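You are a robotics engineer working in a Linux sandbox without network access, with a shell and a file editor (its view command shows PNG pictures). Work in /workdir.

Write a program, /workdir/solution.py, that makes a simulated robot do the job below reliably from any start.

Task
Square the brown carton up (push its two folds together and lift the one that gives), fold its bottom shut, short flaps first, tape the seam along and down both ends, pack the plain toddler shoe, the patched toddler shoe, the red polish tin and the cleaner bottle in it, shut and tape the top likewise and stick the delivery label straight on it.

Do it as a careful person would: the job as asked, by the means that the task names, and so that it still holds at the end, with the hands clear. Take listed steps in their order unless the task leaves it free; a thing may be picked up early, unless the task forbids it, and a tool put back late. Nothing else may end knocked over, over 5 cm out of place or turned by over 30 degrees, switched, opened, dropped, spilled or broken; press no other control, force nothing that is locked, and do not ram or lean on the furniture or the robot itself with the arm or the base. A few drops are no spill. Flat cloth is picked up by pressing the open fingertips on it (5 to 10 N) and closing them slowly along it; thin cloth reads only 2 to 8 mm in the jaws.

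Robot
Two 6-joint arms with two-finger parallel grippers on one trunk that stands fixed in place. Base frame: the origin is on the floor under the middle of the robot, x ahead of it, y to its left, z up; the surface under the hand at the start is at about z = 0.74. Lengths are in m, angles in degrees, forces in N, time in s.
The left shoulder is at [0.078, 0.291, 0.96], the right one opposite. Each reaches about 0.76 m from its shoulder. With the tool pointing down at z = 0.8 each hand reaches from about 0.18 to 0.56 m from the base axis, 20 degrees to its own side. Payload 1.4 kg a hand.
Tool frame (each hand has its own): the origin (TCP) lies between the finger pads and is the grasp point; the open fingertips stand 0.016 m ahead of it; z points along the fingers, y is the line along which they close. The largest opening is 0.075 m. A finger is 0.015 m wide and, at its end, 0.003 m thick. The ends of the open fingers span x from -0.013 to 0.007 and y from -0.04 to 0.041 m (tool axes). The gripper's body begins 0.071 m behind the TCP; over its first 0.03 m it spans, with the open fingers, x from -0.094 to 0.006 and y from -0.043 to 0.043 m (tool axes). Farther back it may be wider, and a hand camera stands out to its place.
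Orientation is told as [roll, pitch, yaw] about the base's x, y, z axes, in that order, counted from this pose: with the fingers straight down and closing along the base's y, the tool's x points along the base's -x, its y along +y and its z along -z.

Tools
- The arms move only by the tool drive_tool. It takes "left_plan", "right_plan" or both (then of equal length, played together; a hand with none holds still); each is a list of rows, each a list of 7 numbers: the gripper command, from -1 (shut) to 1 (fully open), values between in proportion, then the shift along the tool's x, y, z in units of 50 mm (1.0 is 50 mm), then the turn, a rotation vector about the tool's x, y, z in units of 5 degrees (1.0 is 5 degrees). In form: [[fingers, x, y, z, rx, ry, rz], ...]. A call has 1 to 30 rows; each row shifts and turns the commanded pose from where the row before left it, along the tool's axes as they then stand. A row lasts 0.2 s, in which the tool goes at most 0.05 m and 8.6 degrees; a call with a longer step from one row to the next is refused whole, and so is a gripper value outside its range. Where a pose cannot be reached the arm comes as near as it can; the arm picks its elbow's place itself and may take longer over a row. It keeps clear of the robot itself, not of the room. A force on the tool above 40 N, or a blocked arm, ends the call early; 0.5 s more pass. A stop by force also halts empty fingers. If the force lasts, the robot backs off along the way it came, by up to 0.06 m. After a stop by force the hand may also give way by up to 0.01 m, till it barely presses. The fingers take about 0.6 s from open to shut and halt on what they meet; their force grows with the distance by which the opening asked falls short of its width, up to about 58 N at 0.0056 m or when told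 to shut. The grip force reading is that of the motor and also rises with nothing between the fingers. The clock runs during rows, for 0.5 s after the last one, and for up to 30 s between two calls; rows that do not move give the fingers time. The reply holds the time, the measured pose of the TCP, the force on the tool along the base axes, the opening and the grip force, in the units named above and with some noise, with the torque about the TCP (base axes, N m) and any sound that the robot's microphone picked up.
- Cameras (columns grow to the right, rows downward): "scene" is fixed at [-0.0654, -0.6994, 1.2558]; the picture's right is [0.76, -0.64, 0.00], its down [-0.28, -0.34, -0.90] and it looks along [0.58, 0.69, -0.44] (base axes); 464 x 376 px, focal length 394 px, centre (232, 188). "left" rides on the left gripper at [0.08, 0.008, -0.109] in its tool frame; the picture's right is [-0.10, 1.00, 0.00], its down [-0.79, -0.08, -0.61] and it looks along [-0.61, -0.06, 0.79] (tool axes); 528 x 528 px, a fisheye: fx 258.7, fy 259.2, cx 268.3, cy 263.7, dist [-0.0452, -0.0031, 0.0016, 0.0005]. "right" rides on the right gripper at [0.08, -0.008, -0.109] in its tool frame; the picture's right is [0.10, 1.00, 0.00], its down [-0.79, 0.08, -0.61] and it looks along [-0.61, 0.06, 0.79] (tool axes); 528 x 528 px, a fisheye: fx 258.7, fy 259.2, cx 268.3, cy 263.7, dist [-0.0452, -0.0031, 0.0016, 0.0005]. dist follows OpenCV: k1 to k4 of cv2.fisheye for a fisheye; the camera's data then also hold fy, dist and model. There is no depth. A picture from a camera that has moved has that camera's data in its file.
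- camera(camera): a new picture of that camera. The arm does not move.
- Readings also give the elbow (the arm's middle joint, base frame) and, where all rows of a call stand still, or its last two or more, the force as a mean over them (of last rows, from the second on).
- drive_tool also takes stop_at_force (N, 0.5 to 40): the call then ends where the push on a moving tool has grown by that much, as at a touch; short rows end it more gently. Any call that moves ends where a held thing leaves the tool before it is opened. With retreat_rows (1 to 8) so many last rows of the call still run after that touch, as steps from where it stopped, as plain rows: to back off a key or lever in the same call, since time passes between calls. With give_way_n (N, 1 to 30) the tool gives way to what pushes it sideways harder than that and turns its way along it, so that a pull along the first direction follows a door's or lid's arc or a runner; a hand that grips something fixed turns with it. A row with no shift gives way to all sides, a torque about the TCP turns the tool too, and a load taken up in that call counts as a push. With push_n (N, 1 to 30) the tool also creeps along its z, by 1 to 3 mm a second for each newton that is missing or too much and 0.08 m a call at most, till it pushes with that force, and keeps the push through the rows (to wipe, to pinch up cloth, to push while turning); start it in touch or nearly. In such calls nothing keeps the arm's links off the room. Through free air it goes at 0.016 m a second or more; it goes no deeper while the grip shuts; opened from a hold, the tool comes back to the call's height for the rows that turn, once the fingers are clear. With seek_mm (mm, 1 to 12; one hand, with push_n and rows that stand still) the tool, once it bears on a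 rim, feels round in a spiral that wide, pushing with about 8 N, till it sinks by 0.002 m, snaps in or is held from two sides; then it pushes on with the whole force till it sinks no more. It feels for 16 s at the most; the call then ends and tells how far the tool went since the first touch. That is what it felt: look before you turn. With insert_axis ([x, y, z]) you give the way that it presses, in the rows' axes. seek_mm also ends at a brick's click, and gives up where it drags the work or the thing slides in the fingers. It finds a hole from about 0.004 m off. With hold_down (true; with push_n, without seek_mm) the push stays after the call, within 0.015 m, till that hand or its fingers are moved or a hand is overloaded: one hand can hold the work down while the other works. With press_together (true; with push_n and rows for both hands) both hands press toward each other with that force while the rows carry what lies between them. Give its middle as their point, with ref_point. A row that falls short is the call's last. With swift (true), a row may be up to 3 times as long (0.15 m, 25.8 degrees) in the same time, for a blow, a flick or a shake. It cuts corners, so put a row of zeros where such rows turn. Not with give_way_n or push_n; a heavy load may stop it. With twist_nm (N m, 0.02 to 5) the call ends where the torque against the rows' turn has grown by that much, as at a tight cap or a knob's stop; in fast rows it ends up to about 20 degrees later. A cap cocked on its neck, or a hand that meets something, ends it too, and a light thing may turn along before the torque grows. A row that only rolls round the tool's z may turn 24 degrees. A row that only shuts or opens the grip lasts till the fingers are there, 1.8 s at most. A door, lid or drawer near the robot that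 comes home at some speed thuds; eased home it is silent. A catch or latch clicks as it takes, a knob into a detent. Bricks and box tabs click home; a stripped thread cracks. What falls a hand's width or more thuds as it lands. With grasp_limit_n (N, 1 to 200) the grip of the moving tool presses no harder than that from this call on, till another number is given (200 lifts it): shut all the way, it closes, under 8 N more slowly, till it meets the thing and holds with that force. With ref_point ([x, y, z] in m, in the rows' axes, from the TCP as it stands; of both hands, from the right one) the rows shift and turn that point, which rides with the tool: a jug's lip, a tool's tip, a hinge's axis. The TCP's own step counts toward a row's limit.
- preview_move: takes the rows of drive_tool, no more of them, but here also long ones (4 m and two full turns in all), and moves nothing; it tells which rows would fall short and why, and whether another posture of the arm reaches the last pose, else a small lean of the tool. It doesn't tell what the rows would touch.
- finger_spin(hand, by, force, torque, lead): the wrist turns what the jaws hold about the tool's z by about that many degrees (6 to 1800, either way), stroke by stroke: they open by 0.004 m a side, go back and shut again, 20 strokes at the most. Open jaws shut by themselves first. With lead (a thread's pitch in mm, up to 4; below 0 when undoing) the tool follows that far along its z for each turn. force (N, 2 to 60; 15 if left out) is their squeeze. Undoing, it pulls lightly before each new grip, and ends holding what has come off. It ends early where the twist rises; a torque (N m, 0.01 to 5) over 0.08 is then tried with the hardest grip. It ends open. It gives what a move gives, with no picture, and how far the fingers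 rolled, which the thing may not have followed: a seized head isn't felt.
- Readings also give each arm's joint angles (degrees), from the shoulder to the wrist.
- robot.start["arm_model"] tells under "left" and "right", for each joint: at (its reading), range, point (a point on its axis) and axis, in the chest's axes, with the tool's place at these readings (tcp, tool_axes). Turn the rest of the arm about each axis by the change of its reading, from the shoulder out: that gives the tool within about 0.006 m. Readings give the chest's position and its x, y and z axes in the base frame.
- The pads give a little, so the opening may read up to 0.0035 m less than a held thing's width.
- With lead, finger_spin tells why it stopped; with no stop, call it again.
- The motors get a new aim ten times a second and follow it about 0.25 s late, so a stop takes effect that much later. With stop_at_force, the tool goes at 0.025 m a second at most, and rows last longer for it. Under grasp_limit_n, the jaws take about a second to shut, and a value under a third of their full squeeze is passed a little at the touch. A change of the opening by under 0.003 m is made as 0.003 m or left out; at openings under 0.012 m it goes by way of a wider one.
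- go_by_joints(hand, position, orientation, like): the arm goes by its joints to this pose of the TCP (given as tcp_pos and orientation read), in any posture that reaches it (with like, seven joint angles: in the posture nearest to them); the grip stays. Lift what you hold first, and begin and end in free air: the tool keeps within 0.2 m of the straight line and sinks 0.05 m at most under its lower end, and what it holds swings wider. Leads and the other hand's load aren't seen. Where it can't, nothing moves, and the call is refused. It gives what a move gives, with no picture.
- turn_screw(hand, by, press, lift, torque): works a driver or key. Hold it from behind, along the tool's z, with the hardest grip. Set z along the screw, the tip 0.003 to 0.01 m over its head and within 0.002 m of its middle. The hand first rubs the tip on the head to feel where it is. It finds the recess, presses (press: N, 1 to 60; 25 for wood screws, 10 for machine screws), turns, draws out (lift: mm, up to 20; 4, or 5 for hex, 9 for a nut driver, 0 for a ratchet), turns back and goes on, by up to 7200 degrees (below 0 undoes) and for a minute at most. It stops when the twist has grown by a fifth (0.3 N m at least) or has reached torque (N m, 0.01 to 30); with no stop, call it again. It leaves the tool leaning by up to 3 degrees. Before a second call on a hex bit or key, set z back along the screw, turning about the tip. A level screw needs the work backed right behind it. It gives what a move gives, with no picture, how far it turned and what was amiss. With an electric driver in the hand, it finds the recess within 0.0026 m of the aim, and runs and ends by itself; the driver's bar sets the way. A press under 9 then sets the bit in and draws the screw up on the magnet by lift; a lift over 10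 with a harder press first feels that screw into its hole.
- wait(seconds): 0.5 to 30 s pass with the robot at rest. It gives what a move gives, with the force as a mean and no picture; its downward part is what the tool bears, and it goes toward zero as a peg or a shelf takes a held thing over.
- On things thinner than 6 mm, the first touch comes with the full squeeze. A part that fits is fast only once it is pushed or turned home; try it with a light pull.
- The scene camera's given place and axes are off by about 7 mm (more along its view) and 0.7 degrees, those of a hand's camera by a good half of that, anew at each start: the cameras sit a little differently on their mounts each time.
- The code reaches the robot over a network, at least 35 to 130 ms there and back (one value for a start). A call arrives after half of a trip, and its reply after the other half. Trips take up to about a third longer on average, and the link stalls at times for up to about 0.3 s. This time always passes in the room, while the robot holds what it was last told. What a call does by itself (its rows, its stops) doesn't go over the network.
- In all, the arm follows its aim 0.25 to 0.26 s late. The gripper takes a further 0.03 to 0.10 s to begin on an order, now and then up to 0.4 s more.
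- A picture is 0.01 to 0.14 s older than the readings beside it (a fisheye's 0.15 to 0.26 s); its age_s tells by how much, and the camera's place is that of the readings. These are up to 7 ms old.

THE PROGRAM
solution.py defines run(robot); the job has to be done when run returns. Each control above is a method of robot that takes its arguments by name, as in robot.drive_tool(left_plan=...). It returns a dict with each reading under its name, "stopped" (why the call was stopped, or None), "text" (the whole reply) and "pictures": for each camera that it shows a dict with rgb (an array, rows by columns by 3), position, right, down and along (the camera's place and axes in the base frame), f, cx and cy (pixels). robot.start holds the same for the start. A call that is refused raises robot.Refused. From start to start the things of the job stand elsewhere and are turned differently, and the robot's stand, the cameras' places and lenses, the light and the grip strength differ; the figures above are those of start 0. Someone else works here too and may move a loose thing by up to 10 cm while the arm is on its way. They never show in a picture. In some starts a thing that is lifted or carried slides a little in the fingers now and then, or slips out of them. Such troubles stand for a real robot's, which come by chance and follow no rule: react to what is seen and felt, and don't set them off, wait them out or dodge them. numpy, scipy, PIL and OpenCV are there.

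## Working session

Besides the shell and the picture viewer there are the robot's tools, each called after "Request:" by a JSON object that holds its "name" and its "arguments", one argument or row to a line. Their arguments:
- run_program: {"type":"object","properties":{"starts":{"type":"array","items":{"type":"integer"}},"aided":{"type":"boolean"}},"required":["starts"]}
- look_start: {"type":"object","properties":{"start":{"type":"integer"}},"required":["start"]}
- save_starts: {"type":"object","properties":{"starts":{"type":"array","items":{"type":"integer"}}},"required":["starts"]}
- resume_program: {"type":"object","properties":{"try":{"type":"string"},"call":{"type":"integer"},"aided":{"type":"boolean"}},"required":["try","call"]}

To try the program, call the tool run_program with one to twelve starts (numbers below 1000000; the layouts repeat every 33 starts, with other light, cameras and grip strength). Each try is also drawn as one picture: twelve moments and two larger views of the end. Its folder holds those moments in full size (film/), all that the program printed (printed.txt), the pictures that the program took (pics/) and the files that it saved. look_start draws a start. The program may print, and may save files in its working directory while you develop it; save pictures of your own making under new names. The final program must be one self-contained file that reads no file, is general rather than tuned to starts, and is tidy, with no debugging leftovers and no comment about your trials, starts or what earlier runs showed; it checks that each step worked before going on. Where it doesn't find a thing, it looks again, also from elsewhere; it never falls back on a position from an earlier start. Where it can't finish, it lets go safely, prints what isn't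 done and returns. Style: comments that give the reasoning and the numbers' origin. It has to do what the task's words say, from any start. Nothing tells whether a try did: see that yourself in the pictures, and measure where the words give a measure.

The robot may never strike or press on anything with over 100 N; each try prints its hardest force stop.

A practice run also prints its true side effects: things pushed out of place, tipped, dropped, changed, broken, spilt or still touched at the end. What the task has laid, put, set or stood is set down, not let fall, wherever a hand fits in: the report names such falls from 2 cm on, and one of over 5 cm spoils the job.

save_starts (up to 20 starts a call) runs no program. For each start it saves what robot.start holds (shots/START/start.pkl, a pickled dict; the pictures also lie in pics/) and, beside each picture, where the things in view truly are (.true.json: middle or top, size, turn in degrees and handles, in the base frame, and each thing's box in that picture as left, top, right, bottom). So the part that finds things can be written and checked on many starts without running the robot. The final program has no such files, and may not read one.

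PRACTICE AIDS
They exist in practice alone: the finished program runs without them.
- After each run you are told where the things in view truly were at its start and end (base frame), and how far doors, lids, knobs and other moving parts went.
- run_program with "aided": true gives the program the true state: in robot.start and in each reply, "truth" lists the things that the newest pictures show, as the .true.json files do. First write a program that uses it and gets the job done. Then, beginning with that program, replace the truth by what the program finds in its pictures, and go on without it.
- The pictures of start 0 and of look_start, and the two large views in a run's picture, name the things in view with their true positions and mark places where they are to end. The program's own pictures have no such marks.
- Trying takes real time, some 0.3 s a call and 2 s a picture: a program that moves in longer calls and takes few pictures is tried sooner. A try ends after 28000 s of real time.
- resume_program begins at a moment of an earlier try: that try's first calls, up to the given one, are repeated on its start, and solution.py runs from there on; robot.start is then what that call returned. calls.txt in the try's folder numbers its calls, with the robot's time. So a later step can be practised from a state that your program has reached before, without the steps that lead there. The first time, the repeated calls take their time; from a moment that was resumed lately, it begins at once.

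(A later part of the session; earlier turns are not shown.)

```bash
cd /workdir && cat fin/j_seal.py fin/k_job.py
```

```text
def on_flap(hinge, inward, r, angle, radius, gap, corner, push):
    """The hand with axes r and a fingertip's corner on the outer face of a flap that is folded in by an angle."""
    c, s = cs(angle)
    out = UP * s - inward * c
    return tipped(hinge + radius * (UP * c + inward * s) + (0.004 + gap) * out, r, corner).pressing(-push * out)


def flap_angle(rig, hand, corner, hinge, inward):
    """The angle of the flap under the fingertip."""
    arm = rig.pose(hand).at(corner) - hinge
    return math.degrees(math.atan2(arm @ inward, arm[2])) + 3


def spread_long(scene):
    """Bends both long flaps out by 12 degrees, of which a few stay: leaning in by 3, one bars the short flaps."""
    rig, carton = scene.rig, scene.carton
    box = carton.frame()

    def finger(h, how, out, up=0.0, push=0.0):
        tip = vec(0, -SIDE[h] * (SHORT - 0.003 + out), carton.height() - 0.016 + up)
        return (box @ tipped(tip, rot(vec(1, 0, 0), how[0]) @ leaning(180, how[1]))).pressing(-push * SIDE[h] * box.r[:, 1])

    how = {h: best(itertools.product((0, -12), (0, 15, 30, 45, 55)),
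                   lambda k: margin(h, finger(h, k, -0.025, 0.035), finger(h, k, 0.02)) / 6, "reach the long flaps") for h in HANDS}
    rig.fingers(left=0, right=0)
    rig.approach(**{h: finger(h, how[h], -0.025, 0.035) for h in HANDS})
    rig.settle(*HANDS)
    rig.move(speed=0.03, rest=5, **{h: [finger(h, how[h], -0.025), finger(h, how[h], 0), finger(h, how[h], 0.02, 0, 2)] for h in HANDS})
    watch("spread")  # dev
    rig.move(speed=0.05, **{h: [finger(h, how[h], -0.02), finger(h, how[h], -0.025, 0.035)] for h in HANDS})
    rig.park("left")
    scene.locate_carton("right")


def fold_short(scene):
    """Both short flaps at once, so that the pushes cancel. They spring back by 60 degrees, so they are taken to 150."""
    if scene.jammed or scene.carton.lower == SHUT:  # standing the carton up has left a flap leaning in
        spread_long(scene)
    rig, carton, scene.jammed = scene.rig, scene.carton, False
    box = carton.frame()
    inward = {h: -SIDE[h] * box.r[:, 0] for h in HANDS}
    hinge = {h: box.at((LONG * SIDE[h], -0.008, carton.below + WALL - 0.004)) for h in HANDS}

    def finger(h, skew, angle, push=0.0):
        # The ramp of the fingers bears down on the flap's edge: a level push would shear the carton flat.
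        lean = np.interp(angle, (0, 15, 30, 60, 90, 120, 135, 150, 165), (12, 14, 18, 27, 30, 27, 23, 17, 8))
        ahead = np.interp(angle, (30, 60, 90, 150), (40, 33, 24, 18))
        along = -(UP * cs(ahead)[0] + box.r[:, 1] * cs(ahead)[1]) * cs(lean)[0] + inward[h] * cs(lean)[1]
        corner = RAMP_END + (EDGE_END - RAMP_END) * np.interp(angle, (100, 125), (0, 1))
        return on_flap(hinge[h], inward[h], tool_axes(along, -inward[h]) @ rot_z(skew), angle, np.interp(angle, (90, 120), (0.064, 0.058)),
                       np.interp(angle, (0, 15, 30), (0.01, 0.006, 0)), corner, push)

    def fold(*steps, speed=0.03):
        rig.move(speed=speed, rest=2, **{h: [finger(h, skew[h], *step) for step in steps] for h in HANDS})
        angles = [flap_angle(rig, h, EDGE_END, hinge[h], inward[h]) for h in HANDS]
        watch(np.round(angles))  # dev
        return np.mean(angles)

    skew = {h: best((0, 10, 20, 30, -10), lambda k: 0.3 + margin(h, *(finger(h, k, a) for a in (0, 60, 90, 150))) / 16, "reach the short flaps")
            for h in HANDS}
    rig.fingers(left=0, right=0)
    rig.approach(**{h: finger(h, skew[h], 0).shifted(-0.03 * inward[h] + 0.01 * UP) for h in HANDS})
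    rig.settle(*HANDS)
    for steps in (((0, 0), (15, 0), (30, 1)), ((45, 2),), ((60, 3),), ((75, 3), (90, 3)), ((105, 3), (120, 3)), ((135, 3), (145, 3))):
        aim, reached = steps[-1][0], fold(*steps)
        if reached < aim - 20:
            scene.jammed = aim == 30
            rig.move(speed=0.05, **{h: finger(h, skew[h], min(reached, 90)).shifted(0.02 * UP - 0.02 * inward[h]) for h in HANDS})
            raise Trouble("the short flaps jam")
    while reached < 147.5 and aim < 160:
        aim += np.clip(149 - reached, 2, 6)
        reached = fold((aim, 3))
    rig.wait(15)  # the creases creep, which is worth another 10 degrees
    fold(*((angle,) for angle in (135, 120, 105, 90, 70)), speed=0.06)
    rig.move(speed=0.06, **{h: finger(h, skew[h], 45).shifted(0.065 * UP - 0.05 * inward[h]) for h in HANDS})
    scene.set_carton(Carton(carton.place, False, carton.lower, HALF_SHUT))
    rig.park("left")
    scene.locate_carton("right")
    if reached < 140:
        raise Trouble("the short flaps have not gone in")


def holding(box, top, up=0.0, push=0.0):
    """The open left hand across the seam, a finger on each long flap."""
    return (box @ tipped(vec(0.015, 0, top + up), leaning(180, 48), EDGE_END)).pressing(-push * UP)


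def holds_flaps(scene):
    return scene.hold is not None and np.linalg.norm(scene.rig.goal["left"].p - holding(scene.hold, scene.carton.height()).p) < 0.025


def fold_long(scene):
    """Folds both long flaps down and leaves the left hand holding them, for they would spring back by 45 degrees.

    The two pushes lie in one line and the right hand is open, with two points on its flap: else the carton spins.
    """
    if holds_flaps(scene):
        return
    rig, carton, scene.hold = scene.rig, scene.carton, None
    box, top = carton.frame(), carton.below + WALL + 0.002
    s, f = box.r[:, 0], box.r[:, 1]
    axes = {"left": box.r @ rot(vec(1, 0, 0), 12) @ leaning(180, 56), "right": box.r @ leaning(-90, 46)}
    corner = {"left": EDGE_END, "right": RAMP_END}

    def hinge(h, angle):
        return box.at((np.interp(angle, (60, 90), (0, 0.015 if h == "left" else -0.03)), -SHORT * SIDE[h], top - 0.002))

    def finger(h, angle, push=0.0, gap=0.0):
        return on_flap(hinge(h, angle), f * SIDE[h], axes[h], angle, 0.064, np.interp(angle, (0, 30, 90), (0.004, 0.001, -0.002)) + gap, corner[h], push)

    log("   long margins", {h: [round(margin(h, finger(h, a))) for a in (0, 45, 90)] for h in HANDS})
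    rig.fingers(left=0, right=0.07)
    rig.approach(**{h: finger(h, 0, gap=0.03) for h in HANDS})
    rig.move(speed=0.08, **{h: finger(h, 0, gap=0.012) for h in HANDS})
    rig.settle(*HANDS)
    rig.move(speed=0.03, **{h: [finger(h, 0), finger(h, 4, 2)] for h in HANDS})
    # A fingertip that sinks has less lever, and pushes the carton away: each is led by what it lags behind its path.
    lead = {h: np.zeros(3) for h in HANDS}
    for angle, push, keep_lead in ((10, 4, 1), (16, 6, 1), (22, 6, 1), (28, 6, 1), (35, 6, 1), (43, 6, 1), (52, 6, 0.9), (63, 6, 0.7), (76, 6, 0.5), (90, 7, 0)):
        rig.move(speed=0.03, rest=1, **{h: finger(h, angle, push).shifted(keep_lead * lead[h]) for h in HANDS})
        for h in HANDS:
            lag = finger(h, angle).at(corner[h]) - rig.pose(h).at(corner[h])
            lead[h] = np.clip(keep_lead * lead[h] + 0.9 * lag, -0.025, 0.025)
        angles = [flap_angle(rig, h, corner[h], hinge(h, 90), f * SIDE[h]) for h in HANDS]
        log("   angles", angle, np.round(angles), *(np.round(1000 * lead[h] @ box.r) for h in HANDS), tips(box, **corner))
    if max(abs(angle - 88) for angle in angles) > 11:
        raise Trouble("the long flaps have not gone down")
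    rig.grip["right"] = -1.0
    rig.move(speed=0.04, right=finger("right", 90, 7).shifted(-0.03 * s))
    for share in (0, 0.33, 0.66, 1):  # one left finger stays on its flap while the other crosses the seam
        rig.grip["left"] = 0.062 * share / 0.0375 - 1
        rig.move(speed=0.05, left=holding(box, top, 0.003, 4).shifted(-0.031 * (1 - share) * f))
    rig.move(speed=0.04, rest=2, left=holding(box, top, 0, 16))
    rig.move(speed=0.06, right=finger("right", 90, gap=0.03).shifted(-0.04 * s))
    scene.set_carton(Carton(carton.place, False, carton.lower, SHUT))
    if abs(box.local(scene.locate_carton("right").frame().p)[1]) > 0.02:
        raise Trouble("the carton has slid away under the holding hand")
    scene.hold = box


def check_gun(scene):
    """The gun's weight can pivot it between the pads. The red hub of its roll, right before the camera, tells."""
    picture = scene.look("right")
    picture.pose = GUN_WORK.pose @ scene.rig.arms["right"].mount
    view = View(picture, vec(0.09, 0.01, 0.04), 1, scene.on_table)

    def moved(x):
        return Pose(GUN_WORK.pose.p + (x[0], 0, 0), rot(vec(0, 1, 0), x[1])) @ Pose(-GUN_WORK.pose.p)

    def score(x):
        hub, ring = moved(x).at(HUB), moved(x).at(drum(0.125, 0.026, 0.052, (0.056,)))
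        return view.score([([hub], counts(red=2, rest=-1)), ([ring], counts(red=-1))]) / max(view.score([([hub], counts(red=1, rest=1))]), 1)

    x, agrees = max((climb(score, (0, pivot), (0.004, 4), 4) for pivot in (-15, 0, 15, 30, 45)), key=lambda f: f[1])
    keep("held gun", [picture], None, x)  # dev
    log("   gun in hand", x.round(4), "q%.2f" % agrees)
    if abs(x[0]) > 0.012 or abs(x[1]) > 9:
        note_held(scene, "right", "gun", GUN_WORK._replace(pose=moved(x).inverse() @ GUN_WORK.pose))
        raise Trouble("the gun has slipped in the fingers")


def tape(scene):
    """One stroke of the gun: up the right end, along the seam, down the left end, and a tilt that cuts the tape.

    The tape sticks under 4 N or more, with a rip for each 2 cm; the carton slides at a third of what holds it down.
    The corners are felt for: there the soft wrist lets the roller swing round the edge.
    """
    rig, box, top = scene.rig, scene.carton.frame(), scene.carton.height() - 0.0005
    grip = take(scene, "right", "gun", lambda at: GUN_WORK)
    if not holds_flaps(scene):
        raise Trouble("the left hand has had to let the flaps go")
    s, end = box.r[:, 0], OUTSIDE[0] + ROLLER_RADIUS

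    def gun(along, up, slope, ahead=0.0, down=0.0):
        """The roller's place from the top's middle, the handle's slope over the way ahead, and the push."""
        nose, back = -(s * cs(slope)[0] + UP * cs(slope)[1]), UP * cs(slope)[0] - s * cs(slope)[1]
        frame = tipped(box.at((along, 0, top + up)), np.column_stack([nose, back, cross(nose, back)]), ROLLER)
        return (frame @ grip.pose).pressing(ahead * s - down * UP)

    def roll(*steps):
        rig.move(speed=0.025, spin=15, rest=1, right=[gun(*step) for step in steps])
        at = box.local((rig.pose("right") @ grip.pose.inverse()).at(ROLLER)) - top * UP
        log("   R", np.round(np.multiply(steps[-1][:2], 1000)).astype(int).tolist(), steps[-1][2:], "->", np.round(1000 * at).astype(int).tolist(), dict(rig.heard))
        return at[0], at[2]

    def aside(up, push=0.0):
        """The shut left fingers on the far flap, beside the gun's track: they keep the carton from sliding."""
        return (box @ tipped(vec(0.06, -0.06, top + up), leaning(135, 64) @ rot_z(-30), EDGE_END)).pressing(-push * UP)

    rig.travel("right", gun(-end - 0.035, -0.05, 102), speed=0.15)
    rig.settle("right")
    check_gun(scene)
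    rig.move(left=holding(scene.hold, top, 0, 25))
    rig.heard.clear()
    near, up = roll((-end, -0.05, 102), (-end, -0.05, 102, 2.5))
    if max(abs(near + end), abs(roll((near, -0.05, 102, 7))[0] + end)) > 0.016:
        raise Trouble("the carton does not stand firm against the roller")
    roll((near, -0.024, 102, 7, -1))
    if not rig.heard["rip"]:
        roll((near - 0.03, -0.024, 102))
        raise Trouble("the tape does not stick")
    for rise in np.arange(-0.018, 0.03, 0.005):
        along, lid = roll((near, rise, 102, 5.5, -1))
        if along > near + 0.018:
            break
    near_leg = rig.heard["rip"]
    along, lid = roll((near + 0.02, lid, 100, 0.5, 8), (near + 0.03, lid, 97, 1, 9), (near + 0.045, lid, 92, 1, 9))
    log(true_box(box))
    # The roller keeps the flaps shut now, and the left hand gets out of its way.
    rig.move(speed=0.06, left=[holding(scene.hold, top, 0, 6), holding(scene.hold, top, 0.025)])
    scene.hold = None
    rig.fingers(left=0)
    rig.move(speed=0.06, left=[aside(0.025), aside(0), aside(0, 24)])
    far = near + 2 * end
    along, lid = roll((-0.05, lid, 78, 1, 9), (0.03, lid, 62, 1, 9), (far - 0.045, lid, 48, 1, 8))
    for beyond in np.arange(-0.035, 0.04, 0.005):
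        along, up = roll((far + beyond, lid, 45, 1, 7))
        if up < lid - 0.006:
            break
    seam, high, low = rig.heard["rip"] - near_leg, lid - 0.02, lid - 0.064
    # The flaps end 5 mm short of the wall. A push into that notch would make the roller climb back.
    for _ in range(3):
        high -= 0.006
        if roll((along, high, 37))[1] < lid - 0.02:
            break
    far, up = roll((along, high, 36, -2.5))
    far, up = roll((far, high, 35, -3))
    roll((far, high, 35, -7))
    roll((far, low, 35, -7, 1))
    whole = min(near_leg, rig.heard["rip"] - near_leg - seam) >= 2 and seam >= 10 and not rig.heard["snap"]
    roll((far, low, 42, -5), (far, low, 54, -5))  # the blade meets the tape at 50 degrees
    roll((far, low, 50), (far + 0.037, low + 0.005, 50))
    log("   tape", near_leg, seam, dict(rig.heard), whole, true_box(box))
    rig.move(speed=0.06, left=[aside(0), aside(0.03)])
    rig.park("left")
    set_down(scene, "right", scene.rest)
    if not whole:
        raise Trouble("the strip of tape is not whole")


def label_axes(pitch, skew, side):
    """In the label's frame: jaws above and below it, pointing along it and down by `pitch`, the camera to one side."""
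    return rot(vec(0, 1, 0), pitch) @ rot_z(skew) @ tool_axes(vec(1, 0, 0), vec(0, side, 0))


def see_label(scene, frame):
    """How the label lies in the plane of a frame, as seen by the right camera; None where it isn't there."""
    def model(x):
        return placed_looks(LABEL.looks, frame @ Pose((x[0], x[1], -FEEDER_TOP), rot_z(x[2])))

    pictures = []
    for picture in itertools.islice(scene.views("right", frame.p, 0.24, 72), 3):
        pictures.append(picture)
        x, agrees = fit(pictures, model, (0, 0, 0), (0.012, 0.012, 8), scene.on_table)
        keep("held label", pictures, frame, x)  # dev
        log("   see label", x.round(3), "q%.2f" % agrees)
        if agrees > LABEL.sure:
            return Pose((x[0], x[1], 0), rot_z(x[2]))
    return None


def label_place(scene):
    """Amid the near top flap, clear of the tape."""
    return scene.carton.frame() @ Pose((0, 0.043, scene.carton.height()), rot_z(180))


def stick_label(scene):
    """The left hand draws the label by its free end and lays it on the near flap; the right one presses it on."""
    rig = scene.rig
    end = vec(-0.039, 0, 0)  # the fingertips' place on the label, 18 mm in from its end
    laying = ((-0.036, 0.1, 15), (-0.032, 0.06, 14), (-0.034, 0.04, 14), (-0.038, 0.025, 16), (-0.039, 0.015, 22))

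    def drawing(pitch, skew, side):
        pinch = tipped(end + FEEDER_TOP * UP, label_axes(pitch, skew, side))
        return [feeder @ pinch.shifted(vec(x, 0, z)) for x, z in ((-0.033, 0.06), (-0.033, 0), (0, 0), (-0.015, 0.005), (-0.03, 0.03), (-0.04, 0.08))]

    def laid(at, option, steps=laying):
        return [at @ tipped(vec(x, 0, up), label_axes(pitch, *option[1:])) for x, up, pitch in steps]

    def presser(x, y, up=0.0, push=0.0):
        return (goal @ tipped(vec(x, y, up), leaning(132, 36), EDGE_END)).pressing(-push * UP)

    rig.park("left")
    scene.locate_carton("right")
    rig.park("right")
    feeder = scene.locate("label", "left")
    rig.fingers(left=0.024, right=0)
    for _ in range(4):
        # The label is stiff: jaws that slope by over 30 degrees would lever it against the feeder.
        how = best(itertools.product((22, 30), (0, -10, 10, -20, 20, -30, 30, 45, -45), (1, -1)),
                   lambda k: min(rig.ease("left", drawing(*k), 0.024, "label"), margin("left", *laid(label_place(scene), k)) / 8), "reach the label")
        way = drawing(*how)
        rig.travel("left", way[0])  # from lower down the label is seen too much edge on
        if np.linalg.norm(scene.locate("label", "left", [scene.look("left")]).p - feeder.p) < 0.015:
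            break
        feeder = scene.locate("label", "left")
    else:
        raise Trouble("the label's feeder does not stay in one place")
    rig.move(speed=0.06, left=way[1])
    rig.settle("left")
    rig.move(speed=0.04, left=way[2])
    rig.settle("left")
    rig.fingers(rows=6, left=0)
    rig.move(speed=0.04, left=way[3:])
    in_hand = tipped(end, label_axes(-13, *how[1:])).inverse()  # it droops
    rig.load["left"] = Load(placed(in_hand, block_balls(Pose((0, 0, 0)), (0.057, 0.038, 0.015))))
    rig.travel("left", laid(label_place(scene), how)[0], speed=0.15)
    rig.move(speed=0.05, left=laid(label_place(scene), how)[1])
    rig.settle("left")
    rig.load["left"] = NO_LOAD
    slipped = see_label(scene, rig.pose("left") @ in_hand)
    if slipped is None:
        raise Trouble("the label is not in the fingers")
    goal = label_place(scene)
    rig.move(speed=0.03, rest=2, left=laid(goal @ slipped.inverse(), how)[1:])
    rig.travel("right", presser(0.045, 0, 0.03))
    rig.move(speed=0.04, right=[presser(0.045, 0), presser(0.045, 0, 0, 6), presser(0.02, 0, 0, 6)])
    rig.fingers(left=0.016)
    rig.move(speed=0.04, left=laid(goal @ slipped.inverse(), how, ((-0.07, 0.015, 22), (-0.12, 0.04, 22))))
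    rig.move(speed=0.05, right=[presser(0.02, 0), presser(0.02, 0, 0.02)])
    rig.park("left")
    for x, y in itertools.product((0.045, 0.0, -0.025, -0.047), (0, 0.027, -0.027)):  # dabs: a stroke would drag the carton along
        rig.move(speed=0.06, right=[presser(x, y, 0.02), presser(x, y), presser(x, y, 0, 6), presser(x, y), presser(x, y, 0.02)])


def check_label(scene):
    lies = see_label(scene, label_place(scene))
    log("   label", peek("label", label_place(scene)))
    if lies is None or abs(heading(lies.r[:, 0])) > 8:
        raise Trouble("the label does not lie straight on the carton")


def put_gun_back(scene):
    def away():  # at its handle or at its roll; 5 cm and 30 degrees are allowed
        ends = cuboid((0, 0.125), (0,), (0,))
        return np.linalg.norm(level(*scene.places["gun"]).at(ends) - scene.home.at(ends), axis=1).max() > 0.029

    if scene.home is not None and away():
        scene.rig.park("left")
        carry(scene, "right", "gun", list(places_near(scene.home, 0.01, 0.01, (0, -5, 5))))
        scene.locate("gun", "right")
        if away():
            raise Trouble("the gun does not lie where it was found")


# Each step: what it does, the function and its further arguments, and how many steps to go back if it fails.
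STEPS = (("look round", (Scene.survey,), 0),
         ("put the tape gun aside", (put_gun_aside,), 0),
         ("put the goods aside", (put_goods_aside,), 0),
         ("slide the flat carton into reach", (slide_flat,), 0),
         ("square the carton up", (square_up,), 1),
         ("stand it bottom up", (stand_up, FIRST_STAND), 0),
         ("fold the short bottom flaps", (fold_short,), 0),
         ("bring it between the hands", (shift, SEALING), 0),
         ("fold the long bottom flaps", (fold_long,), 0),
         ("tape the bottom", (tape,), 1),
         ("tip the carton over", (tip_over,), 0),
         ("stand it upright", (stand_up, PACKING), 0),
         *((f"pack the {name}", (pack, name), 0) for name in GOODS),
         ("bring the carton between the hands", (shift, SEALING), 0),
         ("fold the short top flaps", (fold_short,), 0),
         ("set it straight again", (shift, SEALING), 0),
         ("fold the long top flaps", (fold_long,), 0),
         ("tape the top", (tape,), 1),
         ("stick the label on", (stick_label,), 0),
         ("see that the label lies straight", (check_label,), 0),
         ("put the tape gun back", (put_gun_back,), 0),
         ("take the hands away", (lambda scene: scene.rig.park(*HANDS),), 0))


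def let_go(scene):
    """After a setback: draws the hands back, puts down what they still hold, and parks them; one that holds flaps down stays."""
    rig = scene.rig

    def loosen(h):
        if scene.held[h]:
            name, grip = scene.held[h]
            rig.fingers(rows=5, force=grip.force, **{h: 0})
            if grip.widths[0] < rig.opening(h) < grip.widths[1]:
                return
            under = rig.pose(h) @ grip.pose.inverse()
            scene.put(name, (*under.p[:2], heading(under.r[:, 0])))  # it has fallen about there
        release(scene, h, max(rig.opening(h) + 0.012, 0.02))

    def draw_back(h):
        if np.linalg.norm(rig.pose(h).p - PARKED[h].p) > 0.03:
            rig.move(speed=0.05, **{h: clear_of(rig.pose(h), 0.03)})

    def unload(h):
        if scene.held[h]:
            name, grip = scene.held[h]
            set_down(scene, h, best(places_near(level(*scene.places[name]), 0.12, 0.02, (0, -20, 20)),
                                    lambda at: fits(scene, name, at, 0.01) and grip_ease(scene, h, name, at, grip), f"put the {name} down"))

    for action, hand in itertools.product((loosen, draw_back, unload, rig.park), ("right",) if holds_flaps(scene) else HANDS):
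        with contextlib.suppress(Trouble, rig.robot.Refused):
            action(hand)
    if scene.carton:
        with contextlib.suppress(Trouble, rig.robot.Refused):
            scene.locate_carton("right")


def run(robot):
    robot = spied(robot)  # dev
    scene, done, setbacks = Scene(Rig(robot)), 0, collections.Counter()
    done = resumed(scene)  # dev
    while done < len(STEPS):
        what, (step, *arguments), back = STEPS[done]
        if checkpoint(scene, done): return  # dev
        try:
            step(scene, *arguments)
            done += 1
        except (Trouble, robot.Refused) as trouble:
            print(f"Trying to {what}: {trouble}")
            if halted(scene, trouble): return  # dev
            setbacks[done] += 1
            if setbacks[done] > 3:
                scene.hold = None
                # The last two steps tidy up, and are still tried.
                following = max(done + 1, len(STEPS) - 2)
                print("Not done:", "; ".join(what for what, _, _ in STEPS[done:following]))
                done = following
            else:
                done -= back
            let_go(scene)
```

```bash
cd /workdir && cat fin/d_rig.py; cat dev/spy.py; ls dev; cat go.py
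```

```text
def give_under(hand, q, point, force):
    """Degrees by which each joint yields to a force on a point (tool frame) of the hand."""
    if not force.any():
        return np.zeros(6)
    here = tool_pose(hand, q).at(point)
    levers = [(tool_pose(hand, q + 0.01 * step).at(point) - here) / math.radians(0.01) for step in np.eye(6)]
    return np.degrees(np.array(levers) @ force / JOINT_STIFFNESS)


def find_way(start, end, free):
    """Joint postures from start to end with free straight legs between them: two random trees, then short cuts."""
    if free(start, end):
        return [start, end]
    chance = np.random.default_rng(0)
    trees = [[[start]], [[end]]]  # each branch is the way from its root
    for turn in range(600):
        mine, theirs = trees[turn % 2], trees[1 - turn % 2]
        shares = chance.dirichlet((1, 1, 1))
        aim = shares @ [start, end, RAISED] + chance.normal(size=6) * (5 + turn / 15)
        aim = np.clip(aim, JOINT_LO + vec(6, 6, 30, 6, 6, 6), JOINT_HI - 6)
        branch = min(mine, key=lambda way: np.abs((way[-1] - aim) * SWEEP).sum())
        aim = branch[-1] + (aim - branch[-1]) * chance.uniform(0.2, 1)
        if not free(branch[-1], aim):
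            continue
        mine.append(branch + [aim])
        for facing in sorted(theirs, key=lambda way: np.abs((way[-1] - aim) * SWEEP).sum())[:2]:
            if free(aim, facing[-1]):
                way = (mine[-1] + facing[::-1])[::-1 if turn % 2 else 1]
                short = [0]
                while short[-1] < len(way) - 1:
                    short.append(next(i for i in range(len(way) - 1, short[-1], -1)
                                      if i == short[-1] + 1 or free(way[short[-1]], way[i])))
                return [way[i] for i in short]
    return None


OTHER = {"left": "right", "right": "left"}
SWEEP = np.radians(vec(0.55, 0.55, 0.45, 0.28, 0.2, 0.12))  # m that the hand goes, at most, for a degree of each joint
RAISED = vec(0, 0, 60, 60, 90, 0)  # a posture with the hand high over the table
JOINT_STIFFNESS = vec(300, 1000, 1000, 13, 16, 11)  # N m / rad: torque readings over the joints' lag
PARKED = {"left": tool_pose("left", vec(0, -10, 75, 70, 90, 0)),  # out of the other hand's way and of its pictures
          "right": tool_pose("right", vec(-10, -10, 75, 70, 90, 0))}
# A fingertip's middle and its corners: at the foot of the ramp, and at the end of the straight edge.
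FINGERTIP, RAMP_END, EDGE_END = vec(-0.004, 0, 0.016), vec(-0.008, 0, 0.016), vec(0.001, 0, 0.016)

# What a hand holds, in the tool frame: its shape, its weight in N and middle, and the point that it pushes with.
Load = collections.namedtuple("Load", "balls weight middle point", defaults=(np.zeros((0, 4)), 0.0, FINGERTIP, FINGERTIP))
NO_LOAD = Load()


class Rig:
    """Moves the hands through true poses: the arms' errors and their give are taken out on the way."""

    def __init__(self, robot):
        self.robot, self.reply = robot, robot.start
        self.aim = {h: self.read_pose(h) for h in HANDS}  # what the controller was last told, as it reads it
        self.arms = {h: Arm(h, self.aim[h].inverse() @ Picture(robot.start["pictures"][h]).pose) for h in HANDS}
        self.goal = {h: self.pose(h) for h in HANDS}
        self.adrift = {h: False for h in HANDS}
        self.trim = {h: np.zeros(6) for h in HANDS}
        self.grip = {h: 1.0 for h in HANDS}
        self.load = {h: NO_LOAD for h in HANDS}
        self.heard = collections.Counter()
        self.blocks = {"table": (Pose((0.5, 0, TABLE_Z - 0.1)), vec(2, 2, 0.1)),  # what travel keeps clear of
                       "stand": (Pose((-0.04, 0, 0.765)), vec(0.203, 0.465, 0.1)),  # as preview_move tells it
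                       **{h + " shoulder": (Pose(arm_base(h)), vec(0.06, 0.06, 0.07)) for h in HANDS}}

    def read_pose(self, hand):
        return Pose(self.reply[hand + "_tcp_pos"], from_rpy(self.reply[hand + "_orientation"]))

    def joints(self, hand):
        """The joint readings; the pose reading has more digits, so it is used where it can be."""
        q = joints_for(hand, self.read_pose(hand))
        return np.delete(self.reply[hand + "_joint angles"], 2) if q is None else q

    def pose(self, hand):
        """Where the hand truly is."""
        return self.arms[hand].pose(self.joints(hand))

    def opening(self, hand):
        return self.reply[hand + "_opening"]

    def wait(self, seconds):
        self.reply = self.robot.wait(seconds=seconds)

    def picture(self, hand):
        self.wait(0.5)  # a picture is up to 0.26 s old, and the hand has to be at rest by then
        picture = Picture(self.robot.camera(camera=hand)["pictures"][hand])
        picture.pose = self.pose(hand) @ self.arms[hand].mount
        return picture

    def _command(self, hand, goal):
        q, load = self.arms[hand].readings(goal), self.load[hand]
        if q is not None:
            q = q + self.trim[hand] + give_under(hand, q, load.middle, load.weight * UP) + give_under(hand, q, load.point, goal.push)
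        if q is None or max(np.max(JOINT_LO - q), np.max(q - JOINT_HI)) > 8:
            raise Trouble(f"the {hand} hand cannot reach {np.round(goal.p, 3)}")
        # A few degrees beyond a wrist stop: keep the TCP's place and give up that much of the turn.
        place, low, high = tool_pose(hand, q).p, JOINT_LO + 0.3, JOINT_HI - 0.3
        for _ in range(6):
            if np.all((low <= q) & (q <= high)):
                break
            near = joints_for(hand, Pose(place, tool_pose(hand, np.clip(q, low, high)).r))
            q = q if near is None else near
        return tool_pose(hand, np.clip(q, low, high))

    def move(self, speed=0.15, spin=35.0, rest=0, **named):
        """Drives one hand or both through lists of poses, in step; other names go to drive_tool."""
        paths = {h: named.pop(h) for h in HANDS if h in named}
        paths = {h: [self.goal[h]] + ([p] if isinstance(p, Pose) else list(p)) for h, p in paths.items()}
        legs = max(len(p) for p in paths.values()) - 1
        for path in paths.values():
            path += [path[-1]] * (legs + 1 - len(path))
        seconds = [max(max(np.linalg.norm(p[i + 1].p - p[i].p) / speed,
                           np.linalg.norm(turn_between(p[i].r, p[i + 1].r)) / spin,
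                           np.linalg.norm(p[i + 1].push - p[i].push) / 10.0) for p in paths.values()) + 1e-6
                   for i in range(legs)]
        clock = np.concatenate([[0], np.cumsum(seconds)])
        places = np.interp(np.linspace(0, clock[-1], int(clock[-1] / 0.2) + 2)[1:], clock, np.arange(legs + 1))
        legs_at = np.minimum(places.astype(int), legs - 1)
        aims = {h: [self._command(h, path[i].toward(path[i + 1], s - i)) for i, s in zip(legs_at, places)]
                for h, path in paths.items()}
        for h, path in paths.items():
            aims[h] += [aims[h][-1]] * rest
            self.goal[h] = path[-1]
        self._play(aims, named)

    def _play(self, aims, options):
        """Sends the aims as rows. Any stop is trouble."""
        rows = {h: [] for h in aims}
        for i in range(len(next(iter(aims.values())))):
            # A row may go 50 mm and 8.6 degrees; longer ones are split, for both hands alike.
            pairs = {h: (steps[i - 1] if i else self.aim[h], steps[i]) for h, steps in aims.items()}
            parts = 1 + int(max(max(np.linalg.norm(b.p - a.p) / 0.049, np.linalg.norm(turn_between(a.r, b.r)) / 8.4)
                                for a, b in pairs.values()))
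            for h, (a, b) in pairs.items():
                rows[h] += [a.toward(b, (k + 1) / parts) for k in range(parts)]
        for first in range(0, len(next(iter(rows.values()))), 30):
            plans = {}
            for h, steps in rows.items():
                plans[h + "_plan"] = []
                for step in steps[first:first + 30]:
                    was = self.aim[h]
                    plans[h + "_plan"].append([self.grip[h], *(was.local(step.p) / 0.05).tolist(),
                                               *(turn_between(was.r, step.r) / 5).tolist()])
                    self.aim[h] = step
            self.reply = self.robot.drive_tool(**plans, **options)
            self.heard.update(re.findall(r"\b(rip|snap|thud)\b", self.reply["text"]))
            why = self.reply["stopped"] or ("a row fell short" if "short" in self.reply["text"] else None)
            if why:
                # The controller has taken about the places that both hands got to as their new aims.
                self.aim = {h: self.read_pose(h) for h in HANDS}
                self.goal = {h: self.pose(h) for h in HANDS}
                self.adrift = {h: True for h in HANDS}
                if "robot's body" in self.reply["text"]:
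                    self.blocks["stand"][1][:] += 0.01
                raise Trouble(f"a move was stopped: {why}")

    def balls(self, hand, pose=None, opening=None):
        opening = (self.grip[hand] + 1) * 0.0375 if opening is None else opening
        return balls_at(hand, joints_for(hand, pose or self.goal[hand]), opening, self.load[hand].balls)

    def room(self, balls, *but):
        """The least gap between the balls and the known things, but for those whose names begin so."""
        return min(gap_to_block(balls, *block) for name, block in self.blocks.items() if not name.startswith(but))

    def ease(self, hand, poses, opening, *but):
        """1 where the empty hand has 12 degrees to its joint stops and 15 mm of room in all these poses; 0 for none."""
        ease = min(1, margin(hand, *poses) / 12)
        for pose in poses:
            if ease > 0:
                balls = hand_balls(hand, pose, opening)
                ease = min(ease, self.room(balls, "table", *but) / 0.015, gap_to_block(balls, *self.blocks["table"]) / 0.002)
        return ease

    def travel(self, hand, goal, speed=0.21):
        """Free travel by the joints, round the known things and the other arm."""
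        self.anchor(hand)
        other, opening = self.balls(OTHER[hand]), (self.grip[hand] + 1) * 0.0375

        def gaps(q):
            balls = balls_at(hand, q, opening, self.load[hand].balls)
            return balls[0, :3], vec(gap_between(balls, other), *(gap_to_block(balls, *b) for b in self.blocks.values()))

        def clear(q):
            # Near either end less room will do, but it has to grow with the distance from there.
            tip, have = gaps(q)
            need = [gap - 0.003 + 0.3 * np.linalg.norm(tip - place) for place, gap in at_ends]
            return np.all(have >= np.minimum(room, np.min(need, axis=0)))

        def free(a, b):
            shares = np.linspace(0, 1, 2 + int(np.abs((b - a) * SWEEP).sum() / 0.02))[1:]
            return all(clear(a + (b - a) * k) for k in shares[np.argsort(abs(shares - 0.5))])

        self.trim[hand] = np.zeros(6)
        ends = [joints_for(hand, pose) for pose in (self.goal[hand], goal)]
        if ends[0] is None or ends[1] is None:
            raise Trouble(f"the {hand} hand cannot reach {np.round(goal.p, 3)}")
        at_ends = [gaps(q) for q in ends]
        for room in (0.03, 0.018):
            way = find_way(*ends, free)
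            if way:
                break
        else:
            raise Trouble(f"the {hand} hand finds no free way to {np.round(goal.p, 3)}")
        poses = [tool_pose(hand, a + (b - a) * k) for a, b in zip(way, way[1:])
                 for k in np.linspace(0, 1, 2 + int(np.abs(b - a).max() / 5))[1:]]
        self.move(speed=speed, spin=speed * 180, **{hand: poses})

    def approach(self, left, right):
        """Brings both hands in, one after the other."""
        self.park("left")
        self.travel("right", right)
        self.travel("left", left)

    def park(self, *hands):
        for h in hands:
            if np.linalg.norm(self.goal[h].p - PARKED[h].p) > 0.01:
                self.travel(h, PARKED[h])

    def anchor(self, hand):
        """In free air, after a stop: make the controller's aim known again, for rows only tell steps from it."""
        if self.adrift[hand]:
            read = self.read_pose(hand)
            self.reply = self.robot.go_by_joints(hand=hand, position=read.p.tolist(), orientation=to_rpy(read.r).tolist())
            self.aim[hand], self.goal[hand], self.adrift[hand] = read, self.pose(hand), False

    def settle(self, *hands):
        """In free air: lead the joints by what friction and sag have left them short of the goal."""
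        for h in hands:
            miss = self.arms[h].readings(self.goal[h]) - self.joints(h)
            self.trim[h] = np.clip(self.trim[h] + 0.8 * miss, -4, 4)
        self.move(**{h: self.goal[h] for h in hands})

    def fingers(self, rows=3, force=200, **openings):
        """Sets the openings (in m; 0 shuts) of one hand or both, and the most that they squeeze with."""
        for h, opening in openings.items():
            self.grip[h] = float(np.clip(opening / 0.0375 - 1, -1, 1))
        self._play({h: [self.aim[h]] * rows for h in openings}, {"grasp_limit_n": force})


# ---- development only ----
import pickle, zlib, time, traceback
np.set_printoptions(precision=4, suppress=True, linewidth=200)
LOG = open("log.txt", "w"); STATES = {}; SPY = None
def log(*a): print(*a, file=LOG, flush=True)
def flat(x):
    n = type(x).__name__
    if n in ("Load", "Grip"): return {"__nt": n, "v": [flat(v) for v in x]}
    if n in ("Pose", "Arm", "Carton", "Rig", "Scene"): return {"__cls": n, "v": {k: flat(v) for k, v in x.__dict__.items() if k not in ("robot", "reply", "heard")}}
    if isinstance(x, dict): return {k: flat(v) for k, v in x.items()}
    if isinstance(x, (list, tuple)): return type(x)(flat(v) for v in x)
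    return x
def unflat(x):
    if isinstance(x, dict) and "__nt" in x: return globals()[x["__nt"]](*[unflat(v) for v in x["v"]])
    if isinstance(x, dict) and "__cls" in x:
        o = object.__new__(globals()[x["__cls"]]); o.__dict__.update(unflat(x["v"])); return o
    if isinstance(x, dict): return {k: unflat(v) for k, v in x.items()}
    if isinstance(x, (list, tuple)): return type(x)(unflat(v) for v in x)
    return x
TAKEN = {"label"}
class Spy:
    def __init__(s, robot):
        s.robot, s.start, s.Refused, s.n, s.truth, s.now, s.rig, s.said = robot, robot.start, robot.Refused, 0, {}, {}, None, ""
        s.note(robot.start)
    def note(s, r):
        if r.get("truth"):
            s.now = {t["name"].replace("brown carton ", ""): t for t in r["truth"]}
            for n, t in s.now.items():
                if n in s.truth and "flap" not in n and "wall" not in n and "inside" not in n and "cone" not in n and "centre" in t and n != "brown carton":
                    mine = next((k for k, v in dict(TRUE, gun="red tape gun").items() if v == n), None)
                    d = np.subtract(t["centre"], s.truth[n]["centre"])
                    if np.linalg.norm(d[:2]) > 0.008 and not (mine in TAKEN): log("   MOVED", n, np.round(1000 * d), "tilt", t.get("tilt"))
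                    if mine in TAKEN and not any(v and v[0] == mine for v in s.scene.held.values()) and mine != "label": TAKEN.discard(mine)
            s.truth.update(s.now)
        if s.rig: TAKEN.update(v[0] for v in s.scene.held.values() if v); TAKEN.update(GOODS if max(v[1] for v in STATES.values() or [(0, 0)]) > 15 else ())
    def angles(s):
        return " ".join("%s=%.0f" % ("".join(w[:2] if i == 0 else w[0] for i, w in enumerate(n.split())), t["now"]) for n, t in sorted(s.now.items()) if "now" in t and abs(t["now"]) > 3 and n not in ("back wall", "right wall"))
    def __getattr__(s, name):
        def call(**k):
            r = getattr(s.robot, name)(**k); s.n += 1; s.note(r)
            if name == "camera":
                log("#%d cam %s" % (s.n, k["camera"]), s.angles() if s.angles() != s.said else ""); s.said = s.angles()
            elif name != "wait":
                t = "#%d" % s.n
                for h in HANDS:
                    if h + "_plan" in k and s.rig:
                        t += " %s%s F%s o%.0f e%s" % (h[0].upper(), np.round(1000 * np.array(r[h + "_tcp_pos"])).astype(int).tolist(), np.round(r[h + "_ft_force"]).astype(int).tolist(), r[h + "_opening"] * 1000,
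                                                      np.round((r[h + "_tcp_pos"] - s.rig.aim[h].p) * 1000).astype(int).tolist())
                extra = [l for l in r["text"].split("\n") if not l.startswith(("clock", "left_", "right_", "chest", "left joints", "right joints", "truth"))]
                log(t.replace(", ", ","), *["!" + e[:150] for e in extra if e])
            return r
        return call
def spied(robot):
    global SPY
    SPY = Spy(robot)
    if RESUME: SPY.start = dict(SPY.start, pictures={h: dict(rgb=0, right=[1,0,0], down=[0,1,0], along=[0,0,1], position=[0,0,0], f=1, fy=1, cx=1, cy=1, dist=[0]) for h in HANDS})
    return SPY
def resumed(scene):
    rig = scene.rig; done = 0
    if RESUME:
        SPY.n, done, blob = RESUME; old = unflat(pickle.loads(zlib.decompress(blob)))
        fresh = dict(rig.blocks); rig.__dict__.update(old.__dict__.pop("rig").__dict__); scene.__dict__.update(old.__dict__); rig.blocks.update(fresh)
        if "ends" not in old.__dict__: y = table_grid(CELL)[scene.free][:, 1]; scene.ends = (y.min(), y.max())
        if "wall" not in rig.blocks: rig.blocks["wall"] = wall_at(table_grid(CELL)[scene.free][:, 1].max() + 0.045)
    SPY.rig = rig; SPY.scene = scene; SPY.first = done
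    return done
def checkpoint(scene, done):
    log("== %d %s  call %d t%.0f cpu%.0f" % (done, STEPS[done][0], SPY.n, scene.rig.reply["clock"], time.process_time()))
    STATES[SPY.n] = (SPY.n, done, zlib.compress(pickle.dumps(flat(scene)))); pickle.dump(STATES, open("states.pkl", "wb"))
    if done == UNTIL and "dev_end" in globals(): dev_end(scene)
    return done == UNTIL
def halted(scene, trouble):
    log("TROUBLE", trouble, "|", " < ".join(f.name for f in traceback.extract_tb(trouble.__traceback__)[:0:-1] if f.name[0] != "<"))
    if not DRY:
        for c in ("scene", "left", "right"): SPY.camera(camera=c)
    return HALT
TRUE = {"plain shoe": "plain toddler shoe", "patched shoe": "patched toddler shoe", "tin": "red polish tin", "bottle": "cleaner bottle", "label": "delivery label"}
def true_place(name):
    T = SPY.now
    if name in TRUE and TRUE[name] in T: t = T[TRUE[name]]; return vec(*t["centre"][:2], t["yaw"] + 90), t["centre"][2], t.get("tilt", 0)
    if name == "gun" and "red tape gun" in T: t = T["red tape gun"]; return vec(*t["handles"][0][:2], t["yaw"]), t["handles"][0][2], t.get("tilt", 0)
    if name == "carton" and "brown carton" in T:
        t = T["brown carton"]; e = vec(*cs(t["yaw"])); return vec(*(t["centre"][:2] + 0.085 * e), t["yaw"]), 0, 0
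    if name == "box" and "brown carton" in T and "back wall" in T:
        return vec(*(np.add(T["brown carton"]["centre"], T["back wall"]["centre"]) / 2)[:2], T["brown carton"]["yaw"]), 0, 0
def compare(name, x):
    if x is None: return None
    x = x.place if name == "box" else x; t = true_place(name); out = "%.3f %.3f %.0f" % tuple(x)
    if t is None: return out
    d = x - t[0]; turn = 0 if name in ("tin", "bottle") else (d[2] + 90) % 180 - 90 if name == "box" else wrap(d[2])
    return out + " off %.0f %.0f %.0f" % (*d[:2] * 1000, turn) + (" tilt %s" % t[2] if t[2] > 3 else "")
def peek(name, frame):
    if not SPY.truth or DRY: return ""
    SPY.camera(camera="right"); t = true_place(name)
    return name if t is None else "%s %s turn %.0f tilt %s" % (name, np.round(1000 * frame.local((*t[0][:2], t[1]))), wrap(t[0][2] - heading(frame.r[:, 0])), t[2])
DRY = False
def watch(*what):
    if not SPY.truth or DRY: return
    SPY.camera(camera="scene"); t = SPY.now.get("brown carton")
    if t: log("   watch", *what, np.round(1000 * np.array(t["centre"])).astype(int).tolist(), "y%.0f t%s" % (t["yaw"], t.get("tilt", 0)))
def keep(name, pictures, guess, x):
    if DRY or not KEEP: return
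    pics = [dict(rgb=cv2.imencode(".png", p.rgb)[1], pose=flat(p.pose), f=p.f, c=p.c, angles=p.angles, radii=p.radii, colours={k: np.packbits(v) for k, v in p.colours.items()}) for p in pictures]
    pickle.dump(dict(name=name, pics=pics, guess=flat(guess), x=x, truth=SPY.now, free=SPY.scene.free), open("fit_%03d_%s.pkl" % (SPY.n, name.replace(" ", "_")), "wb"))
KEEP = True
def felt(rig, hand):
    q, load = rig.joints(hand), rig.load[hand]
    lag = joints_for(hand, rig.aim[hand]) - q - give_under(hand, q, load.middle, load.weight * UP) - rig.trim[hand]
    G = np.array([give_under(hand, q, load.point, e) for e in np.eye(3)]).T
    W = vec(0.1, 0.1, 0.1, 1, 1, 1) * JOINT_STIFFNESS
    return np.linalg.lstsq(G * W[:, None], lag * W, rcond=None)[0]
def true_box(box):
    if not SPY.truth or DRY: return ""
    SPY.camera(camera="scene"); t = SPY.now.get("brown carton")
    return "" if not t else "wall %s y%.0f t%s" % (np.round(1000 * box.local(t["centre"])).astype(int).tolist(), wrap(t["yaw"] - heading(box.r[:, 0])), t.get("tilt"))
def tips(box, **corner):
    rig = SPY.rig
    out = " ".join("%s%s" % (h[0].upper(), np.round(1000 * box.local(rig.pose(h).at(c))).astype(int).tolist()) for h, c in corner.items())
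    if not SPY.truth or DRY: return out
    SPY.camera(camera="scene"); t = true_place("box")
    w = SPY.now.get("brown carton")
    return out + (" box %s" % np.round(1000 * box.local((*t[0][:2], TABLE_Z))[:2]).astype(int).tolist() if t else "") + (" y%.1f t%s" % ((w["yaw"] - heading(box.r[:, 0]) + 90) % 180 - 90, w.get("tilt")) if w else "")
drypatch.py
loosen_gun.py
spy.py
x_crack.py
x_tape.py
x_tape2.py
# go.py [run call] [until=N] [halt=0] [dry=0] [end=file]: build the development program, and dry-run it when it resumes
import sys,glob,pickle,subprocess
opt=dict(a.split('=') for a in sys.argv[1:] if '=' in a); pos=[a for a in sys.argv[1:] if '=' not in a]; R=None
if pos:
    run=sorted(glob.glob('runs/'+pos[0]+'*'))[0]; S=pickle.load(open(run+'/states.pkl','rb'))
    R=[v for v in S.values() if v[1]==int(pos[1])][int(opt.get('nth',0))]; print(run,'call',R[0])
src=''.join(open(f).read() for f in sorted(glob.glob('fin/[a-z]_*.py')))+open('dev/spy.py').read()
if 'end' in opt: src+=open(opt['end']).read()
src+='UNTIL = %s\nHALT = %s\nRESUME = %r\n'%(opt.get('until',-1),opt.get('halt',1),R)
open('solution.py','w').write(src); compile(src,'solution.py','exec')
if R and opt.get('dry','1')=='1': subprocess.run('python3 dry.py',shell=True)
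```

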